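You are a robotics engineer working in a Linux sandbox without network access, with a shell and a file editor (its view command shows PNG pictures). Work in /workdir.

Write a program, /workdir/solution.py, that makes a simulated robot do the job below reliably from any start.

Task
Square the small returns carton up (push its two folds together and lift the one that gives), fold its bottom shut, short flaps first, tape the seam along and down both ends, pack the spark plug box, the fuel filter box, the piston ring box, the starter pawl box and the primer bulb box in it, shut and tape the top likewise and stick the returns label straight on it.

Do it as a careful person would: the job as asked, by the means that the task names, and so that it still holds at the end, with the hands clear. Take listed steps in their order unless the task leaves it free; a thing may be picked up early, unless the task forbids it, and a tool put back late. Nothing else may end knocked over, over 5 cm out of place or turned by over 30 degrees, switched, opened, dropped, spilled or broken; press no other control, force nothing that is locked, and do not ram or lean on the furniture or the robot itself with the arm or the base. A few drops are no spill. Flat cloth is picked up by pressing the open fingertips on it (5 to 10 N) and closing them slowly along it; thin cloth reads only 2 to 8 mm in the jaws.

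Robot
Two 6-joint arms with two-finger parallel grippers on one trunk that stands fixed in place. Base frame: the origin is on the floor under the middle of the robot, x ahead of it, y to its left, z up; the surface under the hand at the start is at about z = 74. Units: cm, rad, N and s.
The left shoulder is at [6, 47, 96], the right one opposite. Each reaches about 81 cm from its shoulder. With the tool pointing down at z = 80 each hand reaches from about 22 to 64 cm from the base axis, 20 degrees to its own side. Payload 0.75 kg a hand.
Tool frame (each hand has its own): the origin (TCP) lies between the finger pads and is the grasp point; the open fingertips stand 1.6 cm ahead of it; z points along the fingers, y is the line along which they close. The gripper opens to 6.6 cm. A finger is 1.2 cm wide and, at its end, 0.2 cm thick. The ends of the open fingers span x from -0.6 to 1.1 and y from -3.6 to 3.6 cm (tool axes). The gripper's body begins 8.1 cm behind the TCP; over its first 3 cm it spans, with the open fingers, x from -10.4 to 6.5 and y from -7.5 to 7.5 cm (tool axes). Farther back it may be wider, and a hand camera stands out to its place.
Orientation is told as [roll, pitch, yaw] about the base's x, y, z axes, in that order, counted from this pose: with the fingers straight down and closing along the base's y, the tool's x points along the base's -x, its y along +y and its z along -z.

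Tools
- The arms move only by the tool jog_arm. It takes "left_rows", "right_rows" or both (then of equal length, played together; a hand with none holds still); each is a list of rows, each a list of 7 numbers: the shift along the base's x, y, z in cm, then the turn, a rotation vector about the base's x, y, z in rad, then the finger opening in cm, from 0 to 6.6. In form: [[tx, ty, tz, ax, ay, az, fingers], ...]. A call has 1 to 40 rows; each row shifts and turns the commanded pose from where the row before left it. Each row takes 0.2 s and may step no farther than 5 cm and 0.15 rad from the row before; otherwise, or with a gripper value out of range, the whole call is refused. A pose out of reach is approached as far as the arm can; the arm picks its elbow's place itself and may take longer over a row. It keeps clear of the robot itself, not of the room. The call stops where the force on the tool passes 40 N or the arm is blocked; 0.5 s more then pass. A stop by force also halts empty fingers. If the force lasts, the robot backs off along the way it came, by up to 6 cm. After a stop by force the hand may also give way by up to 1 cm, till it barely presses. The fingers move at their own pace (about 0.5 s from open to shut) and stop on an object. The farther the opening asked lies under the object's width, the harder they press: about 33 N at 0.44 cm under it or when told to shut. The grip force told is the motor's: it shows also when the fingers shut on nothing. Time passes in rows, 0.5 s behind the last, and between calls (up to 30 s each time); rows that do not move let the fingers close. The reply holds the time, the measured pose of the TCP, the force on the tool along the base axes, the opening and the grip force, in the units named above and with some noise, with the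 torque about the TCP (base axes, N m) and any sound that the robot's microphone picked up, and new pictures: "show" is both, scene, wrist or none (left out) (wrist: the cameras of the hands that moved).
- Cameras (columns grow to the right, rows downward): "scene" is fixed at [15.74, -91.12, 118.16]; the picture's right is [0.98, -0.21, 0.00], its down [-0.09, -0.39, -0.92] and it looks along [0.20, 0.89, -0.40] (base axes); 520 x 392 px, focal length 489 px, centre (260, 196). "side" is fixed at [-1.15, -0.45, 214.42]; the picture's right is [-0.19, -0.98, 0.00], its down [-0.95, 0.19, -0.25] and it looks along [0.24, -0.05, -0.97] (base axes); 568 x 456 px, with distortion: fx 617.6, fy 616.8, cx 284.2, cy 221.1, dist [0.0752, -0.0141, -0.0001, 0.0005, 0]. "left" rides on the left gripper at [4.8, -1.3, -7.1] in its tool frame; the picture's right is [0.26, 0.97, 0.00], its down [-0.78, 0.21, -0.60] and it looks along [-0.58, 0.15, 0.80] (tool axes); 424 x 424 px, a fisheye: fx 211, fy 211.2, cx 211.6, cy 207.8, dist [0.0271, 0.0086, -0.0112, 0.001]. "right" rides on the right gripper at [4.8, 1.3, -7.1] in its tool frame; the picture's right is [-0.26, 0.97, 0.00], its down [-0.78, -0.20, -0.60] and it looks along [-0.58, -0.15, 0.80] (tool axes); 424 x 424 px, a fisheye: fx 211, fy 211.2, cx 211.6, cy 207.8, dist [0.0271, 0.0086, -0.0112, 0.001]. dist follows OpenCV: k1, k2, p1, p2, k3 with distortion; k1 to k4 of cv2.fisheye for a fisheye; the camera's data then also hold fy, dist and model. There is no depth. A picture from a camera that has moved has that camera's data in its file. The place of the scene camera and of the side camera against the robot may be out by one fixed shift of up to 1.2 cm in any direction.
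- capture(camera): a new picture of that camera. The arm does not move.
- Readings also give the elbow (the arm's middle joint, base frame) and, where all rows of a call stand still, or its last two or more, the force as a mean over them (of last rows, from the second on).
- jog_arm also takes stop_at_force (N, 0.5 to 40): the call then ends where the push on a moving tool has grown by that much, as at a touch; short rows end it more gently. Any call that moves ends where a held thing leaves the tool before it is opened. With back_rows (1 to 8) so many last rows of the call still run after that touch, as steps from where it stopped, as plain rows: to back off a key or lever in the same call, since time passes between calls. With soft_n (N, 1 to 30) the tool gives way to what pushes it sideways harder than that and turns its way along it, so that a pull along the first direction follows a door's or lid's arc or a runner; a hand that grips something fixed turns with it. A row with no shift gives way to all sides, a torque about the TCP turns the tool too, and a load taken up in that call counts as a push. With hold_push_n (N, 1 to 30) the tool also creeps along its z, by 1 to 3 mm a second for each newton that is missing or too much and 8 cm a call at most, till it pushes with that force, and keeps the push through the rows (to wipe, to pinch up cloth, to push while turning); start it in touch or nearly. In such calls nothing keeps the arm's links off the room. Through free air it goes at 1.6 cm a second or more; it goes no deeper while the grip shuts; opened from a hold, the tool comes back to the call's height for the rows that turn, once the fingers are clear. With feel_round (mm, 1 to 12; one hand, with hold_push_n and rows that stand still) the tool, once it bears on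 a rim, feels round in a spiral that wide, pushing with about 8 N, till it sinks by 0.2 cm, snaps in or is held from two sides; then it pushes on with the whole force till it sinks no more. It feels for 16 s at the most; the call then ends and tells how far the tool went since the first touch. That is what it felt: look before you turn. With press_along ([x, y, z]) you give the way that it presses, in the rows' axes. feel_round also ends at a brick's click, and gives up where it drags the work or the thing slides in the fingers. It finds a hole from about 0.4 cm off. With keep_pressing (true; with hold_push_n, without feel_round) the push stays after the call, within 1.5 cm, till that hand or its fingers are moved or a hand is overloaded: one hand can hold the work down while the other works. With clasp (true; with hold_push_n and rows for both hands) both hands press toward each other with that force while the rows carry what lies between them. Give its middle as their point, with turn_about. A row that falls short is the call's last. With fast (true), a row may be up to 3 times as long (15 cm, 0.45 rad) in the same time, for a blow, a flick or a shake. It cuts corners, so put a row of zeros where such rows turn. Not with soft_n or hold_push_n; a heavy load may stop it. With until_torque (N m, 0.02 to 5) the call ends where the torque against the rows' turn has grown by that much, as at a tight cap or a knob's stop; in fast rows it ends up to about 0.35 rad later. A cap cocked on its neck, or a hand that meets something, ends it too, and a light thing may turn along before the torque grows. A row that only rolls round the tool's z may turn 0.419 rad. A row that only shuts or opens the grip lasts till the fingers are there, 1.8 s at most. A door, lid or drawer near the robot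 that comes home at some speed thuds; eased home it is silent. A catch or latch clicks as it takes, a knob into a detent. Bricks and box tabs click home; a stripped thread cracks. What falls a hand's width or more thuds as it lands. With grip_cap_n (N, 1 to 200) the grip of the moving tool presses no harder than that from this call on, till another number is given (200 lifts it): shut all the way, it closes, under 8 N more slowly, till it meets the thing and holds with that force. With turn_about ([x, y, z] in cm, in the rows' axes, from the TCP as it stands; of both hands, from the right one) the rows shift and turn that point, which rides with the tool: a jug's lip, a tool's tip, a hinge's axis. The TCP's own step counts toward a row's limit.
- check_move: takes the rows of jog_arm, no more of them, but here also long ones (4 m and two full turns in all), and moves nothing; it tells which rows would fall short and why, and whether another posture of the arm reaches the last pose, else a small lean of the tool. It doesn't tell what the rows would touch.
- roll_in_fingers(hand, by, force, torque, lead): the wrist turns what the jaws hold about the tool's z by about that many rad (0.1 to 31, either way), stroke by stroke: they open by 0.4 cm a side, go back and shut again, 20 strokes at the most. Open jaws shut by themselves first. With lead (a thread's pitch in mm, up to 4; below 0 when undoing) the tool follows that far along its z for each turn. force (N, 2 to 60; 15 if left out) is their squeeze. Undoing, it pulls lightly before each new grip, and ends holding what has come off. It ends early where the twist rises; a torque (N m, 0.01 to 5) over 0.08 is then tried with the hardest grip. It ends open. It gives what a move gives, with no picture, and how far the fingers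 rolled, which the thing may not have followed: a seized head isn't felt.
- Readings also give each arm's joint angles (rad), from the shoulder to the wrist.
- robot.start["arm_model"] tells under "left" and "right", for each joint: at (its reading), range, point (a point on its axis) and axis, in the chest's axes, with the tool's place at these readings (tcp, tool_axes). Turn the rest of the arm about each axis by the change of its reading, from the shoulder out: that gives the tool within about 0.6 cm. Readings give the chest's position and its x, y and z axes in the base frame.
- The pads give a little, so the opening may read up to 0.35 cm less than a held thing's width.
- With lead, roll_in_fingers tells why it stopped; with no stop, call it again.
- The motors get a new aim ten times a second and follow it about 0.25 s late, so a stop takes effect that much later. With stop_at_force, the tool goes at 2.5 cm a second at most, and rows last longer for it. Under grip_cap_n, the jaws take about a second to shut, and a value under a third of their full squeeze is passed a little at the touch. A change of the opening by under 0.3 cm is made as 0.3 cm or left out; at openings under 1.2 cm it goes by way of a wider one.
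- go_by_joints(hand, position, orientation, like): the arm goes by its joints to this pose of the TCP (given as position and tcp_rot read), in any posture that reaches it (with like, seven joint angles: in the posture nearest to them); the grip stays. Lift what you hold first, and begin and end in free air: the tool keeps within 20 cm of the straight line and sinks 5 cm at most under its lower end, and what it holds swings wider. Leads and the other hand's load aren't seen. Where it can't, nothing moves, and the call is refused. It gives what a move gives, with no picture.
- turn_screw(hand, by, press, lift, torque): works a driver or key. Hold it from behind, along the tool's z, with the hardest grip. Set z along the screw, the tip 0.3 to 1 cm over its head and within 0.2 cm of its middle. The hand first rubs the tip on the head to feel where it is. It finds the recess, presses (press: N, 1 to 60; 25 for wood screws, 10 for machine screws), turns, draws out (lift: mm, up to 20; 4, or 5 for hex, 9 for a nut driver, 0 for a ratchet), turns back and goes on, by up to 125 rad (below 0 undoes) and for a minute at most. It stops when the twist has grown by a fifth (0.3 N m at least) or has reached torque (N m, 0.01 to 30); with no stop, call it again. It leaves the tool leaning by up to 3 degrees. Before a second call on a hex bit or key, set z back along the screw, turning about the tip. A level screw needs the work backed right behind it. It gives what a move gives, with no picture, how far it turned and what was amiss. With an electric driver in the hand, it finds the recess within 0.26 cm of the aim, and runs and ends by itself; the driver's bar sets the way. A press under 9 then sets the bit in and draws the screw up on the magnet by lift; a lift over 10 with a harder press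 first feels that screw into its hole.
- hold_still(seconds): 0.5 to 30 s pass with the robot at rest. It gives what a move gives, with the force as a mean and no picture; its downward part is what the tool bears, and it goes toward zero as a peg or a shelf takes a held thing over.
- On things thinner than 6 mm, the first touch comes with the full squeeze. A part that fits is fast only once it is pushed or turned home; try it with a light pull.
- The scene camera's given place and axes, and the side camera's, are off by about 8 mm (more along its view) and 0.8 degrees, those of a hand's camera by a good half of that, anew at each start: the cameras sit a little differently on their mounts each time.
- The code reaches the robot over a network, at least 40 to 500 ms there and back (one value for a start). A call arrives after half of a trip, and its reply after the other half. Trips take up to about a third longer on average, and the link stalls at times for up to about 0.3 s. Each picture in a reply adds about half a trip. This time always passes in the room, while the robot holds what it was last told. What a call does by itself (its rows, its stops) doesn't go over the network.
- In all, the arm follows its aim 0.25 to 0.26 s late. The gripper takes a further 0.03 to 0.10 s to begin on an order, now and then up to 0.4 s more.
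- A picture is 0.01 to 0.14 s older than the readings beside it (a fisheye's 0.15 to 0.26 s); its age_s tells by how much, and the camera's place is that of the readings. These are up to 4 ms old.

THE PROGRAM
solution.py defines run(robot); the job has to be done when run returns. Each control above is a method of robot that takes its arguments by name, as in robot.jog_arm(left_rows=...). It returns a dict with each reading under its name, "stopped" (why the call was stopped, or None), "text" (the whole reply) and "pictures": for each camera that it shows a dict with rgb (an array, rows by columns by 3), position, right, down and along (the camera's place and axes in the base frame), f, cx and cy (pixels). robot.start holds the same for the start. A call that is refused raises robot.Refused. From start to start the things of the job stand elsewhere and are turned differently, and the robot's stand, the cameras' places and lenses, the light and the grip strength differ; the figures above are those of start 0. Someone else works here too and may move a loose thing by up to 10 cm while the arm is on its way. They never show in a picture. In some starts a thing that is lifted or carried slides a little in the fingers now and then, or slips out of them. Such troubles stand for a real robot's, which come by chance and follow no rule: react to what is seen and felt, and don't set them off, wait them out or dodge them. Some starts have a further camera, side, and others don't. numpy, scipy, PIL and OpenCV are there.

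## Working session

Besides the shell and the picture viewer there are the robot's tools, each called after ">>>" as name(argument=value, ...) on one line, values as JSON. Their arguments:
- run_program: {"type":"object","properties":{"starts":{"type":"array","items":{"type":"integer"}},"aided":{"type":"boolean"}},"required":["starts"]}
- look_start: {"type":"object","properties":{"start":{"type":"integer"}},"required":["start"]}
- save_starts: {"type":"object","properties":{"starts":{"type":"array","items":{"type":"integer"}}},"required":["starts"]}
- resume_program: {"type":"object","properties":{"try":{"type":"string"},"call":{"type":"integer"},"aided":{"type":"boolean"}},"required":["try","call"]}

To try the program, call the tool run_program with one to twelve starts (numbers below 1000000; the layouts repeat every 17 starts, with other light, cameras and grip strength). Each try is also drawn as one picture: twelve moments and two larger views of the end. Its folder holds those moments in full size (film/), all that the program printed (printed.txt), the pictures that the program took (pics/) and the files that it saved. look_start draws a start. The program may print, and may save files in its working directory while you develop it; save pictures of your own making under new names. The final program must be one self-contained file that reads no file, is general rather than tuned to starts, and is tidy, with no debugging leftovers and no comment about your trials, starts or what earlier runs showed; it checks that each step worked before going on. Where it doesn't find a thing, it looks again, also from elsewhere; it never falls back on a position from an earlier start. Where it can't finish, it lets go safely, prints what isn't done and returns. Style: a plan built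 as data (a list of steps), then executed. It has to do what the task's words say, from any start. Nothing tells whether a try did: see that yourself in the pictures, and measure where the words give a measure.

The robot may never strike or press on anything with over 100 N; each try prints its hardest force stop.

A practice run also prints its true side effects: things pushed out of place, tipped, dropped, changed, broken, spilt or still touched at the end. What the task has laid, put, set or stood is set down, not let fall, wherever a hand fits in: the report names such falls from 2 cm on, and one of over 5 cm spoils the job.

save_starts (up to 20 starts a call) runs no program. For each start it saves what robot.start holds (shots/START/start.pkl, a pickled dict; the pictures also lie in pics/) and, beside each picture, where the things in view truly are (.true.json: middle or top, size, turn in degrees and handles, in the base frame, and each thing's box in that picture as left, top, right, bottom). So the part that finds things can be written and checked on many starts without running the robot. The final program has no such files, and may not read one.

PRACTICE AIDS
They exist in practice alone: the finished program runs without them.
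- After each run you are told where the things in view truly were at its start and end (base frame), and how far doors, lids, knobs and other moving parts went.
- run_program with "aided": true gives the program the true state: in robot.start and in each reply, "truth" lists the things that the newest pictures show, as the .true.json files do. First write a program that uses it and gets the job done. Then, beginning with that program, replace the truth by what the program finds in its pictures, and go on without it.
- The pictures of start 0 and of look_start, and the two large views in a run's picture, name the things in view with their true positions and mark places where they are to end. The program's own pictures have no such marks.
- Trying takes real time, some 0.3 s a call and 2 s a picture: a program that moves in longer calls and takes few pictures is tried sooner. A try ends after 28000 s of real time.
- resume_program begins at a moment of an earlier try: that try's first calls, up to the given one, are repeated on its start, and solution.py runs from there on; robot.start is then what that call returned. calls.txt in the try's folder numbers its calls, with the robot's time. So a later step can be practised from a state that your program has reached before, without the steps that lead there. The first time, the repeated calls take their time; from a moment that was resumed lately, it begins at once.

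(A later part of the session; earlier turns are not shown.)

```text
truly, parts that move: small returns carton back wall turns from 90 (shut) to 0 (open) degrees: 178 at the start, 45.3 to 178 on the way, 92.4 at the end; small returns carton back bottom flap turns from 90 (shut) to 0 (open) degrees: 0 at the start, -1.5 to 90.4 on the way, 90 at the end; small returns carton right wall turns from 90 (shut) to 0 (open) degrees: 2 at the start, 2 to 134.7 on the way, 87.6 at the end; small returns carton right bottom flap turns from 90 (shut) to 0 (open) degrees: -0 at the start, -0 to 152.8 on the way, 89.7 at the end; small returns carton back top flap turns from 90 (shut) to 0 (open) degrees: 0 at the start, -50.1 to 90.4 on the way, 90.3 at the end; small returns carton right top flap turns from 90 (shut) to 0 (open) degrees: -0 at the start, -0 to 148.7 on the way, 90.4 at the end; small returns carton left wall turns from 90 (shut) to 0 (open) degrees: 2 at the start, 2 to 134.7 on the way, 87.6 at the end; small returns carton front bottom flap turns from 90 (shut) to 0 (open) degrees: 0 at the start, -1.4 to 90.4 on the way, 90 at the end
The carton is packed, taped and labelled.

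start 138: the program ran to its end; ended at 1405 s after 720 calls; force stops 0; side effects: none; picture: runs/080_start138/film.png
truly, at the start (base frame, cm): small returns carton middle [44.4, 3.9, 74.4], turned -104.0 degrees; spark plug box middle [42.3, 27.4, 75.3], turned 0.0 degrees; small returns carton inside top [40.1, 5.0, 82.0], turned -104.0 degrees; fuel filter box middle [36.3, 40.3, 75.7], turned 101.0 degrees; piston ring box middle [32.3, -28.7, 75.0], turned -71.0 degrees; starter pawl box middle [37.2, -44.4, 75.2], turned -83.0 degrees; primer bulb box middle [41.4, -25.3, 75.6], turned -69.0 degrees; returns label middle [57.6, 35.9, 81.5], turned -70.0 degrees; small returns carton back bottom flap middle [32.2, -8.4, 75.3], turned to 0.0 degrees (shut 90.0, open 0.0); small returns carton right bottom flap middle [31.7, -11.9, 74.6], turned to -0.0 degrees (shut 90.0, open 0.0); small returns carton back wall middle [40.8, -10.6, 75.3], turned to 178.0 degrees (shut 90.0, open 0.0); small returns carton left bottom flap middle [37.0, 9.4, 75.0], turned to 0.0 degrees (shut 90.0, open 0.0); small returns carton front bottom flap middle [35.8, 6.1, 74.4], turned to 0.0 degrees (shut 90.0, open 0.0); small returns carton left wall middle [45.3, 7.3, 75.0], turned to 2.0 degrees (shut 90.0, open 0.0); small returns carton back top flap middle [49.4, -12.8, 75.3], turned to 0.0 degrees (shut 90.0, open 0.0); small returns carton left top flap middle [53.5, 5.3, 75.0], turned to 0.0 degrees (shut 90.0, open 0.0)
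truly, at the end (base frame, cm): small returns carton middle [48.2, 6.9, 79.4], turned -59.0 degrees; spark plug box middle [44.9, 2.9, 75.8], turned -148.0 degrees; small returns carton inside top [41.6, 3.0, 75.0], turned -59.0 degrees; fuel filter box middle [43.2, 7.1, 76.5], turned -146.0 degrees; piston ring box middle [35.3, 5.2, 75.9], turned -148.0 degrees; starter pawl box middle [41.9, -4.3, 76.1], turned -148.0 degrees; primer bulb box middle [37.6, 0.5, 76.1], turned 31.0 degrees; returns label middle [39.0, 1.2, 84.7], turned -150.0 degrees; small returns carton left top flap middle [38.1, 9.1, 84.0], turned to 91.4 degrees (shut 90.0, open 0.0); small returns carton back top flap middle [38.6, 0.5, 84.5], turned to 90.3 degrees (shut 90.0, open 0.0); small returns carton right top flap middle [45.5, -3.7, 84.0], turned to 91.4 degrees (shut 90.0, open 0.0); small returns carton left wall middle [36.0, 12.3, 79.4], turned to 87.7 degrees (shut 90.0, open 0.0); small returns carton back wall middle [35.4, -1.5, 79.4], turned to 92.3 degrees (shut 90.0, open 0.0); small returns carton front top flap middle [44.9, 5.0, 84.5], turned to 90.3 degrees (shut 90.0, open 0.0); small returns carton right wall middle [47.6, -6.9, 79.4], turned to 87.7 degrees (shut 90.0, open 0.0); small returns carton left bottom flap middle [38.1, 9.1, 74.7], turned to 89.7 degrees (shut 90.0, open 0.0)
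truly, parts that move: small returns carton back bottom flap turns from 90 (shut) to 0 (open) degrees: 0 at the start, -1.5 to 90.3 on the way, 90 at the end; small returns carton right bottom flap turns from 90 (shut) to 0 (open) degrees: -0 at the start, -0 to 148.4 on the way, 89.7 at the end; small returns carton back wall turns from 90 (shut) to 0 (open) degrees: 178 at the start, 47.3 to 178 on the way, 92.3 at the end; small returns carton left bottom flap turns from 90 (shut) to 0 (open) degrees: 0 at the start, 0 to 144.5 on the way, 89.7 at the end; small returns carton front bottom flap turns from 90 (shut) to 0 (open) degrees: 0 at the start, -1.4 to 90.3 on the way, 90 at the end; small returns carton left wall turns from 90 (shut) to 0 (open) degrees: 2 at the start, 2 to 132.7 on the way, 87.7 at the end; small returns carton back top flap turns from 90 (shut) to 0 (open) degrees: 0 at the start, -51.2 to 90.4 on the way, 90.3 at the end; small returns carton left top flap turns from 90 (shut) to 0 (open) degrees: 0 at the start, 0 to 151 on the way, 91.4 at the end
The carton is packed, taped and labelled.

start 139: the program ran to its end; ended at 1281 s after 485 calls; force stops 0; side effects: none; picture: runs/080_start139/film.png
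truly, at the start (base frame, cm): small returns carton middle [36.3, 9.3, 74.4], turned -87.0 degrees; spark plug box middle [26.2, 36.3, 75.3], turned 157.0 degrees; small returns carton inside top [31.9, 9.1, 82.0], turned -87.0 degrees; fuel filter box middle [36.2, 43.5, 75.7], turned -115.0 degrees; piston ring box middle [38.4, -43.6, 75.0], turned -100.0 degrees; starter pawl box middle [23.6, -29.5, 75.2], turned -80.0 degrees; primer bulb box middle [31.8, -22.7, 75.6], turned -105.0 degrees; returns label middle [48.6, 39.1, 81.5], turned -90.0 degrees; small returns carton back bottom flap middle [28.2, -6.1, 75.3], turned to 0.0 degrees (shut 90.0, open 0.0); small returns carton back wall middle [37.0, -5.7, 75.3], turned to 178.0 degrees (shut 90.0, open 0.0); small returns carton front bottom flap middle [27.4, 8.9, 74.4], turned to 0.0 degrees (shut 90.0, open 0.0); small returns carton back top flap middle [45.9, -5.3, 75.3], turned to 0.0 degrees (shut 90.0, open 0.0); small returns carton left wall middle [36.2, 12.8, 75.0], turned to 2.0 degrees (shut 90.0, open 0.0); small returns carton left bottom flap middle [27.7, 12.4, 75.0], turned to 0.0 degrees (shut 90.0, open 0.0); small returns carton left top flap middle [44.6, 13.2, 75.0], turned to 0.0 degrees (shut 90.0, open 0.0); label feeder middle [51.2, 39.1, 77.7], turned -90.0 degrees
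truly, at the end (base frame, cm): small returns carton middle [43.2, 6.1, 86.8], turned 124.0 degrees; spark plug box middle [26.2, 36.3, 75.3], turned 157.0 degrees; small returns carton inside top [36.9, 1.8, 91.3], turned 124.0 degrees; fuel filter box middle [36.2, 43.5, 75.7], turned -115.0 degrees; piston ring box middle [32.8, -26.6, 75.0], turned -171.0 degrees; starter pawl box middle [23.6, -29.5, 75.2], turned -80.0 degrees; primer bulb box middle [31.6, -21.7, 75.6], turned -93.0 degrees; returns label middle [48.6, 39.1, 81.5], turned -90.0 degrees; red tape gun middle [48.3, -26.5, 76.9], turned 9.0 degrees; small returns carton left top flap middle [43.0, -7.2, 78.4], turned to -0.0 degrees (shut 90.0, open 0.0); small returns carton right bottom flap middle [32.4, 8.1, 91.3], turned to 92.9 degrees (shut 90.0, open 0.0); small returns carton right wall middle [30.4, 11.3, 86.8], turned to 87.4 degrees (shut 90.0, open 0.0); small returns carton left wall middle [43.0, -7.2, 86.8], turned to 87.4 degrees (shut 90.0, open 0.0); small returns carton front bottom flap middle [40.1, 4.0, 91.9], turned to 90.4 degrees (shut 90.0, open 0.0); small returns carton back bottom flap middle [33.3, 0.2, 91.9], turned to 90.4 degrees (shut 90.0, open 0.0); small returns carton left bottom flap middle [41.0, -3.9, 91.3], turned to 92.7 degrees (shut 90.0, open 0.0)
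truly, parts that move: small returns carton back bottom flap turns from 90 (shut) to 0 (open) degrees: 0 at the start, -1.5 to 90.4 on the way, 90.4 at the end; small returns carton back wall turns from 90 (shut) to 0 (open) degrees: 178 at the start, 45 to 178 on the way, 92.6 at the end; small returns carton front bottom flap turns from 90 (shut) to 0 (open) degrees: 0 at the start, -1.4 to 90.4 on the way, 90.4 at the end; small returns carton back top flap turns from 90 (shut) to 0 (open) degrees: 0 at the start, 0 to 1.1 on the way, 0.9 at the end; small returns carton left wall turns from 90 (shut) to 0 (open) degrees: 2 at the start, 2 to 135 on the way, 87.4 at the end; small returns carton left bottom flap turns from 90 (shut) to 0 (open) degrees: 0 at the start, 0 to 153.6 on the way, 92.7 at the end; small returns carton left top flap turns from 90 (shut) to 0 (open) degrees: 0 at the start, 0 to 0 on the way, -0 at the end; small returns carton front top flap turns from 90 (shut) to 0 (open) degrees: 0 at the start, 0 to 1.9 on the way, 0 at the end
Trying to tape the bottom seam: the tape gun has slid in the fingers.
Trying to tape the bottom seam: the tape gun has slid in the fingers.
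Trying to tape the bottom seam: stopped in row 10 (right hand): the held thing left the tool; the commanded pose is now the measured one.
Trying to bring the tape gun back: the right hand cannot get there.
Trying to bring the tape gun back: the right hand cannot get there.
Trying to bring the tape gun back: the right hand cannot get there.
Trying to tape the bottom seam: the right hand cannot get there.
Trying to tape the bottom seam: the right hand cannot get there.
While letting go: the right hand cannot get there.
While letting go: the right hand cannot get there.
While letting go: the right hand cannot get there.
Not done: tape the bottom seam; turn the carton over; turn it for the packing; spread the long top flaps; pack the spark plug box; pack the fuel filter box; pack the piston ring box; pack the starter pawl box; pack the primer bulb box; fold the short top flaps; fold the long top flaps; tape the top seam; turn it for the label; peel the label off; lay the label on the top; press the label down.

start 140: the program ran to its end; ended at 1474 s after 695 calls; force stops 0; side effects: none; picture: runs/080_start140/film.png
truly, at the start (base frame, cm): small returns carton middle [44.0, 10.3, 74.4], turned -84.0 degrees; spark plug box middle [36.2, 46.0, 75.3], turned 42.0 degrees; small returns carton inside top [39.6, 9.8, 82.0], turned -84.0 degrees; fuel filter box middle [29.5, 30.5, 75.7], turned -3.0 degrees; piston ring box middle [29.7, -22.9, 75.0], turned 47.0 degrees; starter pawl box middle [32.0, -32.2, 75.2], turned 131.0 degrees; primer bulb box middle [40.9, -22.3, 75.6], turned -67.0 degrees; returns label middle [60.4, 35.5, 81.5], turned -61.0 degrees; small returns carton back bottom flap middle [36.9, -5.6, 75.3], turned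 to 0.0 degrees (shut 90.0, open 0.0); small returns carton back wall middle [45.7, -4.6, 75.3], turned to 178.0 degrees (shut 90.0, open 0.0); small returns carton front bottom flap middle [35.2, 9.3, 74.4], turned to 0.0 degrees (shut 90.0, open 0.0); small returns carton left bottom flap middle [35.2, 12.8, 75.0], turned to 0.0 degrees (shut 90.0, open 0.0); small returns carton back top flap middle [54.5, -3.6, 75.3], turned to 0.0 degrees (shut 90.0, open 0.0); small returns carton left wall middle [43.6, 13.7, 75.0], turned to 2.0 degrees (shut 90.0, open 0.0); small returns carton front top flap middle [52.8, 11.3, 74.4], turned to 0.0 degrees (shut 90.0, open 0.0); red tape gun middle [53.4, -26.1, 76.9], turned 10.0 degrees
truly, at the end (base frame, cm): small returns carton middle [45.2, 7.1, 79.4], turned -58.0 degrees; spark plug box middle [42.0, 2.9, 75.8], turned -147.0 degrees; small returns carton inside top [38.7, 3.0, 75.0], turned -58.0 degrees; fuel filter box middle [40.0, 7.2, 76.5], turned -146.0 degrees; piston ring box middle [31.9, 5.6, 75.9], turned -55.0 degrees; starter pawl box middle [39.1, -4.2, 76.1], turned 32.0 degrees; primer bulb box middle [34.5, 0.4, 76.1], turned 32.0 degrees; returns label middle [36.1, 0.8, 84.7], turned -148.0 degrees; small returns carton left top flap middle [35.1, 9.0, 84.0], turned to 92.1 degrees (shut 90.0, open 0.0); small returns carton back top flap middle [35.8, 0.4, 84.5], turned to 90.3 degrees (shut 90.0, open 0.0); small returns carton left wall middle [32.9, 12.2, 79.4], turned to 87.4 degrees (shut 90.0, open 0.0); small returns carton right top flap middle [42.7, -3.6, 84.1], turned to 90.0 degrees (shut 90.0, open 0.0); small returns carton front top flap middle [42.0, 5.0, 84.5], turned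 to 90.3 degrees (shut 90.0, open 0.0); small returns carton back wall middle [32.5, -1.7, 79.4], turned to 92.6 degrees (shut 90.0, open 0.0); small returns carton right wall middle [44.8, -6.8, 79.4], turned to 87.4 degrees (shut 90.0, open 0.0); small returns carton left bottom flap middle [35.1, 9.0, 74.7], turned to 89.7 degrees (shut 90.0, open 0.0)
truly, parts that move: small returns carton back bottom flap turns from 90 (shut) to 0 (open) degrees: 0 at the start, -1.5 to 90.3 on the way, 90 at the end; small returns carton back wall turns from 90 (shut) to 0 (open) degrees: 178 at the start, 46.3 to 178 on the way, 92.6 at the end; small returns carton front bottom flap turns from 90 (shut) to 0 (open) degrees: 0 at the start, -1.4 to 90.3 on the way, 90 at the end; small returns carton left bottom flap turns from 90 (shut) to 0 (open) degrees: 0 at the start, 0 to 144 on the way, 89.7 at the end; small returns carton back top flap turns from 90 (shut) to 0 (open) degrees: 0 at the start, -49.7 to 90.3 on the way, 90.3 at the end; small returns carton left wall turns from 90 (shut) to 0 (open) degrees: 2 at the start, 2 to 133.7 on the way, 87.4 at the end; small returns carton front top flap turns from 90 (shut) to 0 (open) degrees: 0 at the start, -47.5 to 90.4 on the way, 90.3 at the end; small returns carton left top flap turns from 90 (shut) to 0 (open) degrees: 0 at the start, 0 to 152.4 on the way, 92.1 at the end
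The carton is packed, taped and labelled.

start 141: the program ran to its end; ended at 163 s after 96 calls; force stops 0; side effects: none; picture: runs/080_start141/film.png
truly, at the start (base frame, cm): small returns carton middle [48.0, 1.0, 74.4], turned -115.0 degrees; spark plug box middle [34.9, 33.7, 75.3], turned -127.0 degrees; small returns carton inside top [44.0, 2.9, 82.0], turned -115.0 degrees; fuel filter box middle [44.3, 36.3, 75.7], turned -160.0 degrees; piston ring box middle [35.0, -25.9, 75.0], turned -96.0 degrees; starter pawl box middle [37.1, -46.1, 75.2], turned 17.0 degrees; primer bulb box middle [37.4, -38.0, 75.6], turned 86.0 degrees; returns label middle [61.9, 33.6, 81.5], turned -85.0 degrees; small returns carton back wall middle [41.6, -12.6, 75.3], turned to 178.0 degrees (shut 90.0, open 0.0); small returns carton back bottom flap middle [33.6, -8.8, 75.3], turned to 0.0 degrees (shut 90.0, open 0.0); small returns carton right bottom flap middle [32.4, -12.1, 74.6], turned to -0.0 degrees (shut 90.0, open 0.0); small returns carton back top flap middle [49.6, -16.4, 75.3], turned to 0.0 degrees (shut 90.0, open 0.0); small returns carton left bottom flap middle [41.9, 7.8, 75.0], turned to 0.0 degrees (shut 90.0, open 0.0); small returns carton front bottom flap middle [40.0, 4.8, 74.4], turned to 0.0 degrees (shut 90.0, open 0.0); small returns carton front top flap middle [56.1, -2.8, 74.4], turned to 0.0 degrees (shut 90.0, open 0.0); small returns carton left wall middle [49.5, 4.1, 75.0], turned to 2.0 degrees (shut 90.0, open 0.0)
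truly, at the end (base frame, cm): small returns carton middle [48.0, 1.0, 74.4], turned -115.0 degrees; spark plug box middle [34.9, 33.7, 75.3], turned -127.0 degrees; small returns carton inside top [44.0, 2.9, 82.0], turned -115.0 degrees; fuel filter box middle [44.3, 36.3, 75.7], turned -160.0 degrees; piston ring box middle [35.0, -25.9, 75.0], turned -96.0 degrees; starter pawl box middle [37.1, -46.1, 75.2], turned 17.0 degrees; primer bulb box middle [37.4, -38.0, 75.6], turned 86.0 degrees; returns label middle [61.9, 33.6, 81.5], turned -85.0 degrees; small returns carton right bottom flap middle [32.4, -12.1, 74.6], turned to -0.0 degrees (shut 90.0, open 0.0); small returns carton back bottom flap middle [33.6, -8.8, 75.3], turned to 0.0 degrees (shut 90.0, open 0.0); small returns carton right wall middle [40.1, -15.8, 74.6], turned to 2.0 degrees (shut 90.0, open 0.0); small returns carton back wall middle [41.6, -12.6, 75.3], turned to 178.0 degrees (shut 90.0, open 0.0); small returns carton right top flap middle [47.8, -19.4, 74.6], turned to -0.0 degrees (shut 90.0, open 0.0); small returns carton back top flap middle [49.6, -16.4, 75.3], turned to 0.0 degrees (shut 90.0, open 0.0); small returns carton left bottom flap middle [41.9, 7.8, 75.0], turned to 0.0 degrees (shut 90.0, open 0.0); small returns carton front bottom flap middle [40.0, 4.8, 74.4], turned to 0.0 degrees (shut 90.0, open 0.0)
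truly, parts that move: small returns carton back wall turns from 90 (shut) to 0 (open) degrees: 178 at the start, 178 to 178 on the way, 178 at the end; small returns carton back bottom flap turns from 90 (shut) to 0 (open) degrees: 0 at the start, 0 to 0 on the way, 0 at the end; small returns carton right bottom flap turns from 90 (shut) to 0 (open) degrees: -0 at the start, -0 to -0 on the way, -0 at the end; small returns carton back top flap turns from 90 (shut) to 0 (open) degrees: 0 at the start, 0 to 0 on the way, 0 at the end; small returns carton left bottom flap turns from 90 (shut) to 0 (open) degrees: 0 at the start, 0 to 0 on the way, 0 at the end; small returns carton front bottom flap turns from 90 (shut) to 0 (open) degrees: 0 at the start, 0 to 0 on the way, 0 at the end; small returns carton front top flap turns from 90 (shut) to 0 (open) degrees: 0 at the start, 0 to 0 on the way, 0 at the end; small returns carton left wall turns from 90 (shut) to 0 (open) degrees: 2 at the start, 2 to 2 on the way, 2 at the end
Trying to find the things: the primer bulb box is not to be seen.
Trying to find the things: the primer bulb box is not to be seen.
Not done: find the things; push the flat carton open; stand it bottom up; square it up; fold the short bottom flaps; turn it for the taping; fold the long bottom flaps; tape the bottom seam; turn the carton over; turn it for the packing; spread the long top flaps; pack the spark plug box; pack the fuel filter box; pack the piston ring box; pack the starter pawl box; pack the primer bulb box; fold the short top flaps; fold the long top flaps; tape the top seam; turn it for the label; peel the label off; lay the label on the top; press the label down.

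start 142: the program ran to its end; ended at 1665 s after 721 calls; force stops 0; side effects: none; picture: runs/080_start142/film.png
truly, at the start (base frame, cm): spark plug box middle [31.7, 45.7, 75.3], turned 146.0 degrees; small returns carton inside top [41.1, 11.5, 82.0], turned -76.0 degrees; fuel filter box middle [40.7, 32.1, 75.7], turned -123.0 degrees; piston ring box middle [31.5, -22.4, 75.0], turned -79.0 degrees; starter pawl box middle [30.8, -31.2, 75.2], turned -94.0 degrees; primer bulb box middle [37.8, -39.0, 75.6], turned 86.0 degrees; returns label middle [52.6, 39.0, 81.5], turned -121.0 degrees; small returns carton back bottom flap middle [40.6, -4.2, 75.3], turned to 0.0 degrees (shut 90.0, open 0.0); small returns carton right bottom flap middle [41.8, -7.5, 74.6], turned to -0.0 degrees (shut 90.0, open 0.0); small returns carton back wall middle [49.2, -1.9, 75.3], turned to 178.0 degrees (shut 90.0, open 0.0); small returns carton right wall middle [50.1, -5.4, 74.6], turned to 2.0 degrees (shut 90.0, open 0.0); small returns carton left bottom flap middle [36.3, 13.8, 75.0], turned to 0.0 degrees (shut 90.0, open 0.0); small returns carton left wall middle [44.5, 16.0, 75.0], turned to 2.0 degrees (shut 90.0, open 0.0); small returns carton front bottom flap middle [36.8, 10.3, 74.4], turned to 0.0 degrees (shut 90.0, open 0.0); small returns carton left top flap middle [52.8, 18.1, 75.0], turned to 0.0 degrees (shut 90.0, open 0.0); red tape gun middle [53.4, -26.1, 76.9], turned 10.0 degrees
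truly, at the end (base frame, cm): small returns carton middle [45.6, 7.3, 79.4], turned -58.0 degrees; spark plug box middle [42.3, 2.9, 75.8], turned 32.0 degrees; small returns carton inside top [39.1, 3.2, 75.0], turned -58.0 degrees; fuel filter box middle [40.0, 7.1, 76.5], turned -145.0 degrees; starter pawl box middle [39.2, -4.3, 76.1], turned -147.0 degrees; primer bulb box middle [35.2, 0.1, 76.1], turned 33.0 degrees; returns label middle [36.4, 1.2, 84.7], turned -146.0 degrees; small returns carton left top flap middle [35.5, 9.2, 84.0], turned to 92.0 degrees (shut 90.0, open 0.0); small returns carton back top flap middle [36.2, 0.6, 84.5], turned to 90.3 degrees (shut 90.0, open 0.0); small returns carton right top flap middle [43.1, -3.4, 84.1], turned to 90.4 degrees (shut 90.0, open 0.0); small returns carton left wall middle [33.3, 12.3, 79.4], turned to 87.5 degrees (shut 90.0, open 0.0); small returns carton back wall middle [33.0, -1.5, 79.4], turned to 92.5 degrees (shut 90.0, open 0.0); small returns carton front top flap middle [42.4, 5.2, 84.5], turned to 90.3 degrees (shut 90.0, open 0.0); small returns carton right wall middle [45.3, -6.6, 79.4], turned to 87.5 degrees (shut 90.0, open 0.0); small returns carton left bottom flap middle [35.5, 9.2, 74.7], turned to 89.7 degrees (shut 90.0, open 0.0); small returns carton back bottom flap middle [36.2, 0.6, 74.4], turned to 90.0 degrees (shut 90.0, open 0.0)
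truly, parts that move: small returns carton back bottom flap turns from 90 (shut) to 0 (open) degrees: 0 at the start, -1.5 to 90.4 on the way, 90 at the end; small returns carton right bottom flap turns from 90 (shut) to 0 (open) degrees: -0 at the start, -0 to 153.1 on the way, 89.7 at the end; small returns carton back wall turns from 90 (shut) to 0 (open) degrees: 178 at the start, 45.2 to 178 on the way, 92.5 at the end; small returns carton right wall turns from 90 (shut) to 0 (open) degrees: 2 at the start, 2 to 134.8 on the way, 87.5 at the end; small returns carton left bottom flap turns from 90 (shut) to 0 (open) degrees: 0 at the start, 0 to 150.4 on the way, 89.7 at the end; small returns carton left wall turns from 90 (shut) to 0 (open) degrees: 2 at the start, 2 to 134.8 on the way, 87.5 at the end; small returns carton front bottom flap turns from 90 (shut) to 0 (open) degrees: 0 at the start, -1.4 to 90.4 on the way, 90 at the end; small returns carton left top flap turns from 90 (shut) to 0 (open) degrees: 0 at the start, 0 to 152 on the way, 92 at the end
The carton is packed, taped and labelled.

start 143: the program ran to its end; ended at 1544 s after 766 calls; force stops 0; side effects: none; picture: runs/080_start143/film.png
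truly, at the start (base frame, cm): small returns carton middle [41.7, 0.2, 74.4], turned -72.0 degrees; spark plug box middle [35.0, 43.2, 75.3], turned 165.0 degrees; small returns carton inside top [37.4, -1.2, 82.1], turned -72.0 degrees; fuel filter box middle [29.5, 34.4, 75.7], turned 8.0 degrees; piston ring box middle [24.3, -25.4, 75.0], turned 45.0 degrees; starter pawl box middle [25.9, -40.3, 75.2], turned -37.0 degrees; primer bulb box middle [33.8, -28.0, 75.6], turned -103.0 degrees; returns label middle [49.0, 34.7, 81.5], turned -88.0 degrees; small returns carton left bottom flap middle [32.5, 1.0, 75.0], turned to 0.0 degrees (shut 90.0, open 0.0); small returns carton left wall middle [40.6, 3.5, 75.0], turned to 2.0 degrees (shut 90.0, open 0.0); small returns carton back bottom flap middle [37.7, -16.8, 75.3], turned to 0.0 degrees (shut 90.0, open 0.0); small returns carton front bottom flap middle [33.2, -2.5, 74.4], turned to 0.0 degrees (shut 90.0, open 0.0); small returns carton left top flap middle [48.7, 6.1, 75.0], turned to 0.0 degrees (shut 90.0, open 0.0); small returns carton back wall middle [46.2, -14.1, 75.3], turned to 178.0 degrees (shut 90.0, open 0.0); small returns carton front top flap middle [50.1, 2.8, 74.4], turned to 0.0 degrees (shut 90.0, open 0.0); label feeder middle [51.6, 34.8, 77.7], turned -88.0 degrees
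truly, at the end (base frame, cm): small returns carton middle [42.4, 7.2, 79.4], turned -58.0 degrees; spark plug box middle [38.9, 2.9, 75.8], turned 30.0 degrees; small returns carton inside top [35.9, 3.1, 75.0], turned -58.0 degrees; fuel filter box middle [37.1, 7.4, 76.5], turned -145.0 degrees; piston ring box middle [29.3, 6.0, 75.9], turned 122.0 degrees; starter pawl box middle [36.1, -4.2, 76.1], turned 33.0 degrees; primer bulb box middle [32.3, 0.6, 76.6], turned -149.0 degrees; returns label middle [33.3, 1.3, 84.7], turned -147.0 degrees; small returns carton left top flap middle [32.2, 9.2, 84.0], turned to 92.0 degrees (shut 90.0, open 0.0); small returns carton back top flap middle [33.0, 0.5, 84.5], turned to 90.3 degrees (shut 90.0, open 0.0); small returns carton left wall middle [30.1, 12.3, 79.4], turned to 87.5 degrees (shut 90.0, open 0.0); small returns carton right top flap middle [39.9, -3.5, 84.1], turned to 90.0 degrees (shut 90.0, open 0.0); small returns carton front top flap middle [39.2, 5.2, 84.5], turned to 90.3 degrees (shut 90.0, open 0.0); small returns carton back wall middle [29.7, -1.5, 79.4], turned to 92.5 degrees (shut 90.0, open 0.0); small returns carton right wall middle [42.0, -6.6, 79.4], turned to 87.5 degrees (shut 90.0, open 0.0); small returns carton left bottom flap middle [32.2, 9.2, 74.7], turned to 89.7 degrees (shut 90.0, open 0.0)
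truly, parts that move: small returns carton left bottom flap turns from 90 (shut) to 0 (open) degrees: 0 at the start, 0 to 145.5 on the way, 89.7 at the end; small returns carton left wall turns from 90 (shut) to 0 (open) degrees: 2 at the start, 2 to 134.8 on the way, 87.5 at the end; small returns carton back bottom flap turns from 90 (shut) to 0 (open) degrees: 0 at the start, -1.5 to 90.4 on the way, 90 at the end; small returns carton front bottom flap turns from 90 (shut) to 0 (open) degrees: 0 at the start, -1.4 to 90.4 on the way, 90 at the end; small returns carton left top flap turns from 90 (shut) to 0 (open) degrees: 0 at the start, 0 to 152.1 on the way, 92 at the end; small returns carton back wall turns from 90 (shut) to 0 (open) degrees: 178 at the start, 45.2 to 178 on the way, 92.5 at the end; small returns carton front top flap turns from 90 (shut) to 0 (open) degrees: 0 at the start, -51.3 to 90.4 on the way, 90.3 at the end; small returns carton back top flap turns from 90 (shut) to 0 (open) degrees: 0 at the start, -55.5 to 90.4 on the way, 90.3 at the end
Trying to tape the bottom seam: stopped in row 6 (right hand): the held thing left the tool; the commanded pose is now the measured one.
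The carton is packed, taped and labelled.

start 144: the program ran to its end; ended at 1964 s after 819 calls; force stops 0; side effects: none; picture: runs/080_start144/film.png
truly, at the start (base frame, cm): small returns carton middle [42.0, 11.6, 74.4], turned -78.0 degrees; spark plug box middle [28.6, 40.2, 75.3], turned -65.0 degrees; small returns carton inside top [37.6, 10.7, 82.0], turned -78.0 degrees; fuel filter box middle [43.2, 37.0, 75.7], turned -46.0 degrees; piston ring box middle [30.2, -23.0, 75.0], turned -11.0 degrees; starter pawl box middle [29.1, -30.6, 75.2], turned 13.0 degrees; primer bulb box middle [31.9, -41.1, 75.6], turned -17.0 degrees; returns label middle [58.3, 35.8, 81.5], turned -69.0 degrees; small returns carton back bottom flap middle [36.4, -4.9, 75.3], turned to 0.0 degrees (shut 90.0, open 0.0); small returns carton front bottom flap middle [33.3, 9.7, 74.4], turned to 0.0 degrees (shut 90.0, open 0.0); small returns carton back wall middle [45.1, -3.1, 75.3], turned to 178.0 degrees (shut 90.0, open 0.0); small returns carton left bottom flap middle [33.0, 13.3, 75.0], turned to 0.0 degrees (shut 90.0, open 0.0); small returns carton left wall middle [41.3, 15.0, 75.0], turned to 2.0 degrees (shut 90.0, open 0.0); small returns carton left top flap middle [49.6, 16.8, 75.0], turned to 0.0 degrees (shut 90.0, open 0.0); small returns carton back top flap middle [53.8, -1.2, 75.3], turned to 0.0 degrees (shut 90.0, open 0.0); small returns carton front top flap middle [50.7, 13.4, 74.4], turned to 0.0 degrees (shut 90.0, open 0.0)
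truly, at the end (base frame, cm): small returns carton middle [45.7, 6.8, 79.4], turned -57.0 degrees; spark plug box middle [42.8, 2.5, 75.8], turned 33.0 degrees; small returns carton inside top [39.3, 2.6, 75.0], turned -57.0 degrees; starter pawl box middle [39.6, -4.8, 76.1], turned 34.0 degrees; primer bulb box middle [34.9, -0.2, 76.1], turned -57.0 degrees; returns label middle [36.7, 1.2, 84.7], turned -146.0 degrees; small returns carton left top flap middle [35.6, 8.6, 83.9], turned to 92.7 degrees (shut 90.0, open 0.0); small returns carton back top flap middle [36.4, 0.0, 84.5], turned to 90.4 degrees (shut 90.0, open 0.0); small returns carton left wall middle [33.4, 11.7, 79.4], turned to 87.6 degrees (shut 90.0, open 0.0); small returns carton right top flap middle [43.3, -3.9, 84.0], turned to 92.1 degrees (shut 90.0, open 0.0); small returns carton front top flap middle [42.5, 4.7, 84.5], turned to 90.3 degrees (shut 90.0, open 0.0); small returns carton back wall middle [33.2, -2.1, 79.4], turned to 92.4 degrees (shut 90.0, open 0.0); small returns carton right wall middle [45.5, -7.1, 79.4], turned to 87.6 degrees (shut 90.0, open 0.0); small returns carton left bottom flap middle [35.6, 8.6, 74.7], turned to 89.7 degrees (shut 90.0, open 0.0); small returns carton back bottom flap middle [36.4, 0.0, 74.4], turned to 90.0 degrees (shut 90.0, open 0.0); small returns carton front bottom flap middle [42.5, 4.7, 74.4], turned to 90.0 degrees (shut 90.0, open 0.0)
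truly, parts that move: small returns carton back bottom flap turns from 90 (shut) to 0 (open) degrees: 0 at the start, -1.5 to 90.4 on the way, 90 at the end; small returns carton front bottom flap turns from 90 (shut) to 0 (open) degrees: 0 at the start, -1.4 to 90.4 on the way, 90 at the end; small returns carton back wall turns from 90 (shut) to 0 (open) degrees: 178 at the start, 47.3 to 178 on the way, 92.4 at the end; small returns carton left bottom flap turns from 90 (shut) to 0 (open) degrees: 0 at the start, 0 to 153.8 on the way, 89.7 at the end; small returns carton left wall turns from 90 (shut) to 0 (open) degrees: 2 at the start, 2 to 132.7 on the way, 87.6 at the end; small returns carton left top flap turns from 90 (shut) to 0 (open) degrees: 0 at the start, 0 to 152.9 on the way, 92.7 at the end; small returns carton back top flap turns from 90 (shut) to 0 (open) degrees: 0 at the start, -52 to 90.4 on the way, 90.4 at the end; small returns carton front top flap turns from 90 (shut) to 0 (open) degrees: 0 at the start, -47.1 to 90.4 on the way, 90.3 at the end
Trying to tape the top seam: the tape gun has slid in the fingers.
The carton is packed, taped and labelled.

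start 145: the program ran to its end; ended at 1664 s after 832 calls; force stops 0; side effects: none; picture: runs/080_start145/film.png
truly, at the start (base frame, cm): small returns carton middle [48.3, 4.8, 74.4], turned -102.0 degrees; spark plug box middle [37.6, 31.2, 75.3], turned 34.0 degrees; small returns carton inside top [44.0, 5.8, 82.0], turned -102.0 degrees; fuel filter box middle [46.5, 29.9, 75.7], turned -96.0 degrees; piston ring box middle [31.6, -23.7, 75.0], turned -168.0 degrees; starter pawl box middle [37.1, -32.1, 75.2], turned -93.0 degrees; primer bulb box middle [47.7, -24.9, 75.6], turned -89.0 degrees; returns label middle [60.0, 33.9, 81.5], turned -71.0 degrees; small returns carton back bottom flap middle [36.4, -7.9, 75.3], turned to 0.0 degrees (shut 90.0, open 0.0); small returns carton right bottom flap middle [36.0, -11.4, 74.6], turned to -0.0 degrees (shut 90.0, open 0.0); small returns carton left bottom flap middle [40.8, 10.1, 75.0], turned to 0.0 degrees (shut 90.0, open 0.0); small returns carton back wall middle [45.1, -9.8, 75.3], turned to 178.0 degrees (shut 90.0, open 0.0); small returns carton left wall middle [49.1, 8.3, 75.0], turned to 2.0 degrees (shut 90.0, open 0.0); small returns carton front bottom flap middle [39.6, 6.7, 74.4], turned to 0.0 degrees (shut 90.0, open 0.0); label feeder middle [62.5, 34.7, 77.7], turned -71.0 degrees; small returns carton back top flap middle [53.8, -11.7, 75.3], turned to 0.0 degrees (shut 90.0, open 0.0)
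truly, at the end (base frame, cm): small returns carton middle [48.3, 6.7, 79.4], turned -56.0 degrees; spark plug box middle [44.9, 2.4, 75.8], turned -145.0 degrees; small returns carton inside top [42.0, 2.4, 75.0], turned -56.0 degrees; fuel filter box middle [42.8, 6.5, 76.5], turned 37.0 degrees; piston ring box middle [35.3, 4.8, 75.9], turned 123.0 degrees; starter pawl box middle [42.6, -5.1, 76.1], turned -146.0 degrees; primer bulb box middle [38.0, -0.6, 76.1], turned 124.0 degrees; returns label middle [39.5, 0.6, 84.7], turned -145.0 degrees; small returns carton left top flap middle [38.1, 8.3, 84.1], turned to 90.5 degrees (shut 90.0, open 0.0); small returns carton back top flap middle [39.1, -0.3, 84.5], turned to 90.3 degrees (shut 90.0, open 0.0); small returns carton right top flap middle [46.2, -4.0, 84.1], turned to 90.9 degrees (shut 90.0, open 0.0); small returns carton left wall middle [35.9, 11.4, 79.4], turned to 87.6 degrees (shut 90.0, open 0.0); small returns carton back wall middle [36.0, -2.4, 79.4], turned to 92.4 degrees (shut 90.0, open 0.0); small returns carton front top flap middle [45.2, 4.6, 84.5], turned to 90.2 degrees (shut 90.0, open 0.0); small returns carton right wall middle [48.4, -7.1, 79.4], turned to 87.6 degrees (shut 90.0, open 0.0); small returns carton left bottom flap middle [38.1, 8.3, 74.7], turned to 89.7 degrees (shut 90.0, open 0.0)
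truly, parts that move: small returns carton back bottom flap turns from 90 (shut) to 0 (open) degrees: 0 at the start, -1.5 to 90.4 on the way, 90 at the end; small returns carton right bottom flap turns from 90 (shut) to 0 (open) degrees: -0 at the start, -0 to 153.1 on the way, 89.7 at the end; small returns carton left bottom flap turns from 90 (shut) to 0 (open) degrees: 0 at the start, 0 to 151 on the way, 89.7 at the end; small returns carton back wall turns from 90 (shut) to 0 (open) degrees: 178 at the start, 46.8 to 178 on the way, 92.4 at the end; small returns carton left wall turns from 90 (shut) to 0 (open) degrees: 2 at the start, 2 to 133.2 on the way, 87.6 at the end; small returns carton front bottom flap turns from 90 (shut) to 0 (open) degrees: 0 at the start, -1.4 to 90.4 on the way, 90 at the end; small returns carton back top flap turns from 90 (shut) to 0 (open) degrees: 0 at the start, -52.3 to 90.4 on the way, 90.3 at the end; small returns carton left top flap turns from 90 (shut) to 0 (open) degrees: 0 at the start, 0 to 149.6 on the way, 90.5 at the end
Trying to tape the top seam: stopped in row 9 (right hand): the held thing left the tool; the commanded pose is now the measured one.
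The carton is packed, taped and labelled.

start 146: the program ran to its end; ended at 1545 s after 709 calls; force stops 0; side effects: none; picture: runs/080_start146/film.png
truly, at the start (base frame, cm): small returns carton middle [46.3, 6.6, 74.4], turned -108.0 degrees; spark plug box middle [37.8, 34.9, 75.3], turned 106.0 degrees; small returns carton inside top [42.1, 8.0, 82.0], turned -108.0 degrees; fuel filter box middle [31.4, 31.0, 75.7], turned -97.0 degrees; piston ring box middle [34.5, -25.6, 75.0], turned -96.0 degrees; starter pawl box middle [45.4, -49.0, 75.2], turned -117.0 degrees; primer bulb box middle [51.5, -24.9, 75.6], turned -64.0 degrees; returns label middle [47.6, 37.8, 81.5], turned -115.0 degrees; small returns carton left bottom flap middle [39.4, 12.6, 75.0], turned to 0.0 degrees (shut 90.0, open 0.0); small returns carton front bottom flap middle [37.9, 9.4, 74.4], turned to 0.0 degrees (shut 90.0, open 0.0); small returns carton left wall middle [47.4, 9.9, 75.0], turned to 2.0 degrees (shut 90.0, open 0.0); small returns carton right bottom flap middle [32.4, -8.3, 74.6], turned to -0.0 degrees (shut 90.0, open 0.0); small returns carton back bottom flap middle [33.2, -4.9, 75.3], turned to 0.0 degrees (shut 90.0, open 0.0); small returns carton back wall middle [41.6, -7.7, 75.3], turned to 178.0 degrees (shut 90.0, open 0.0); small returns carton left top flap middle [55.5, 7.2, 75.0], turned to 0.0 degrees (shut 90.0, open 0.0); small returns carton back top flap middle [50.0, -10.5, 75.3], turned to 0.0 degrees (shut 90.0, open 0.0)
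truly, at the end (base frame, cm): small returns carton middle [47.8, 7.0, 79.4], turned -57.0 degrees; spark plug box middle [44.8, 2.7, 75.8], turned -146.0 degrees; small returns carton inside top [41.4, 2.9, 75.0], turned -57.0 degrees; fuel filter box middle [42.7, 6.9, 76.5], turned 35.0 degrees; piston ring box middle [35.1, 5.0, 75.9], turned 32.0 degrees; starter pawl box middle [41.4, -4.6, 76.1], turned -145.0 degrees; primer bulb box middle [37.3, -0.1, 76.1], turned 122.0 degrees; returns label middle [38.9, 1.3, 84.7], turned -146.0 degrees; small returns carton left top flap middle [37.7, 8.9, 84.0], turned to 91.2 degrees (shut 90.0, open 0.0); small returns carton back top flap middle [38.4, 0.3, 84.5], turned to 90.3 degrees (shut 90.0, open 0.0); small returns carton right top flap middle [45.4, -3.6, 84.0], turned to 92.1 degrees (shut 90.0, open 0.0); small returns carton left wall middle [35.5, 12.1, 79.4], turned to 87.6 degrees (shut 90.0, open 0.0); small returns carton back wall middle [35.2, -1.7, 79.4], turned to 92.4 degrees (shut 90.0, open 0.0); small returns carton front top flap middle [44.6, 5.0, 84.5], turned to 90.2 degrees (shut 90.0, open 0.0); small returns carton right wall middle [47.6, -6.8, 79.4], turned to 87.6 degrees (shut 90.0, open 0.0); small returns carton left bottom flap middle [37.7, 8.9, 74.7], turned to 89.7 degrees (shut 90.0, open 0.0)
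truly, parts that move: small returns carton left bottom flap turns from 90 (shut) to 0 (open) degrees: 0 at the start, 0 to 151.3 on the way, 89.7 at the end; small returns carton front bottom flap turns from 90 (shut) to 0 (open) degrees: 0 at the start, -1.4 to 90.4 on the way, 90.1 at the end; small returns carton left wall turns from 90 (shut) to 0 (open) degrees: 2 at the start, 2 to 131.9 on the way, 87.6 at the end; small returns carton right bottom flap turns from 90 (shut) to 0 (open) degrees: -0 at the start, -0 to 153.4 on the way, 89.7 at the end; small returns carton back bottom flap turns from 90 (shut) to 0 (open) degrees: 0 at the start, -1.5 to 90.4 on the way, 90 at the end; small returns carton back wall turns from 90 (shut) to 0 (open) degrees: 178 at the start, 48.1 to 178 on the way, 92.4 at the end; small returns carton left top flap turns from 90 (shut) to 0 (open) degrees: 0 at the start, 0 to 150.7 on the way, 91.2 at the end; small returns carton back top flap turns from 90 (shut) to 0 (open) degrees: 0 at the start, -51.1 to 90.4 on the way, 90.3 at the end
The carton is packed, taped and labelled.
```

```bash
cd /workdir; ls; ls runs | grep 080; cat runs/080_start141/printed.txt; ls runs/080_start141/pics; cat runs/080_start139/printed.txt | cut -c1-200 | tail -40
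```

```text
__pycache__
dev
dry.sh
mk.sh
mock.py
mont.py
pics
runs
shots
sol_072.py
sol_075.py
sol_079.py
sol_080.py
solution.py
src
src_061
src_063
src_068
src_071
src_074
src_076
src_079
src_080
start0
state
t1.py
t10.py
t11.py
t12.py
t13.py
t14.py
t15.py
t16.py
t17.py
t18.py
t2.py
t20.py
t21.py
t22.py
t23.py
t24.py
t25.py
t26.py
t27.py
t28.py
t3.py
t30.py
t31.py
t4.py
t5.py
t6.py
t7.py
t8.py
t9.py
tools_sheet.py
v1.py
v2.py
v3.py
v4.py
v5.py
v6.py
v7.py
v8.py
view
zoom.py
080_start135
080_start136
080_start137
080_start138
080_start139
080_start140
080_start141
080_start142
080_start143
080_start144
080_start145
080_start146
Trying to find the things: the primer bulb box is not to be seen.
Trying to find the things: the primer bulb box is not to be seen.
Not done: find the things; push the flat carton open; stand it bottom up; square it up; fold the short bottom flaps; turn it for the taping; fold the long bottom flaps; tape the bottom seam; turn the carton over; turn it for the packing; spread the long top flaps; pack the spark plug box; pack the fuel filter box; pack the piston ring box; pack the starter pawl box; pack the primer bulb box; fold the short top flaps; fold the long top flaps; tape the top seam; turn it for the label; peel the label off; lay the label on the top; press the label down.
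000_left.json
000_left.png
000_right.json
000_right.png
000_scene.json
000_scene.png
000_side.json
000_side.png
002_left.json
002_left.png
003_right.json
003_right.png
006_left.json
006_left.png
007_right.json
007_right.png
009_left.json
009_left.png
010_right.json
010_right.png
017_left.json
017_left.png
018_right.json
018_right.png
022_left.json
022_left.png
023_right.json
023_right.png
026_left.json
026_left.png
027_right.json
027_right.png
033_left.json
033_left.png
034_right.json
034_right.png
036_left.json
036_left.png
037_right.json
037_right.png
040_left.json
040_left.png
041_right.json
041_right.png
043_left.json
043_left.png
044_right.json
044_right.png
046_left.json
046_left.png
047_right.json
047_right.png
050_left.json
050_left.png
051_right.json
051_right.png
053_left.json
053_left.png
054_right.json
054_right.png
060_left.json
060_left.png
061_right.json
061_right.png
064_left.json
064_left.png
065_right.json
065_right.png
067_left.json
067_left.png
068_right.json
068_right.png
075_left.json
075_left.png
076_right.json
076_right.png
080_left.json
080_left.png
081_right.json
081_right.png
084_left.json
084_left.png
085_right.json
085_right.png
091_left.json
091_left.png
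092_right.json
092_right.png
094_left.json
094_left.png
095_right.json
095_right.png
098_left.json
098_left.png
099_right.json
099_right.png
101_left.json
101_left.png
102_right.json
102_right.png
104_left.json
104_left.png
105_right.json
105_right.png
107_left.json
107_left.png
109_right.json
109_right.png
111_left.json
111_left.png
112_right.json
112_right.png
Trying to tape the bottom seam: the tape gun has slid in the fingers.
Trying to tape the bottom seam: the tape gun has slid in the fingers.
Trying to tape the bottom seam: stopped in row 10 (right hand): the held thing left the tool; the commanded pose is now the measured one.
Trying to bring the tape gun back: the right hand cannot get there.
Trying to bring the tape gun back: the right hand cannot get there.
Trying to bring the tape gun back: the right hand cannot get there.
Trying to tape the bottom seam: the right hand cannot get there.
Trying to tape the bottom seam: the right hand cannot get there.
While letting go: the right hand cannot get there.
While letting go: the right hand cannot get there.
While letting go: the right hand cannot get there.
Not done: tape the bottom seam; turn the carton over; turn it for the packing; spread the long top flaps; pack the spark plug box; pack the fuel filter box; pack the piston ring box; pack the starter 
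```

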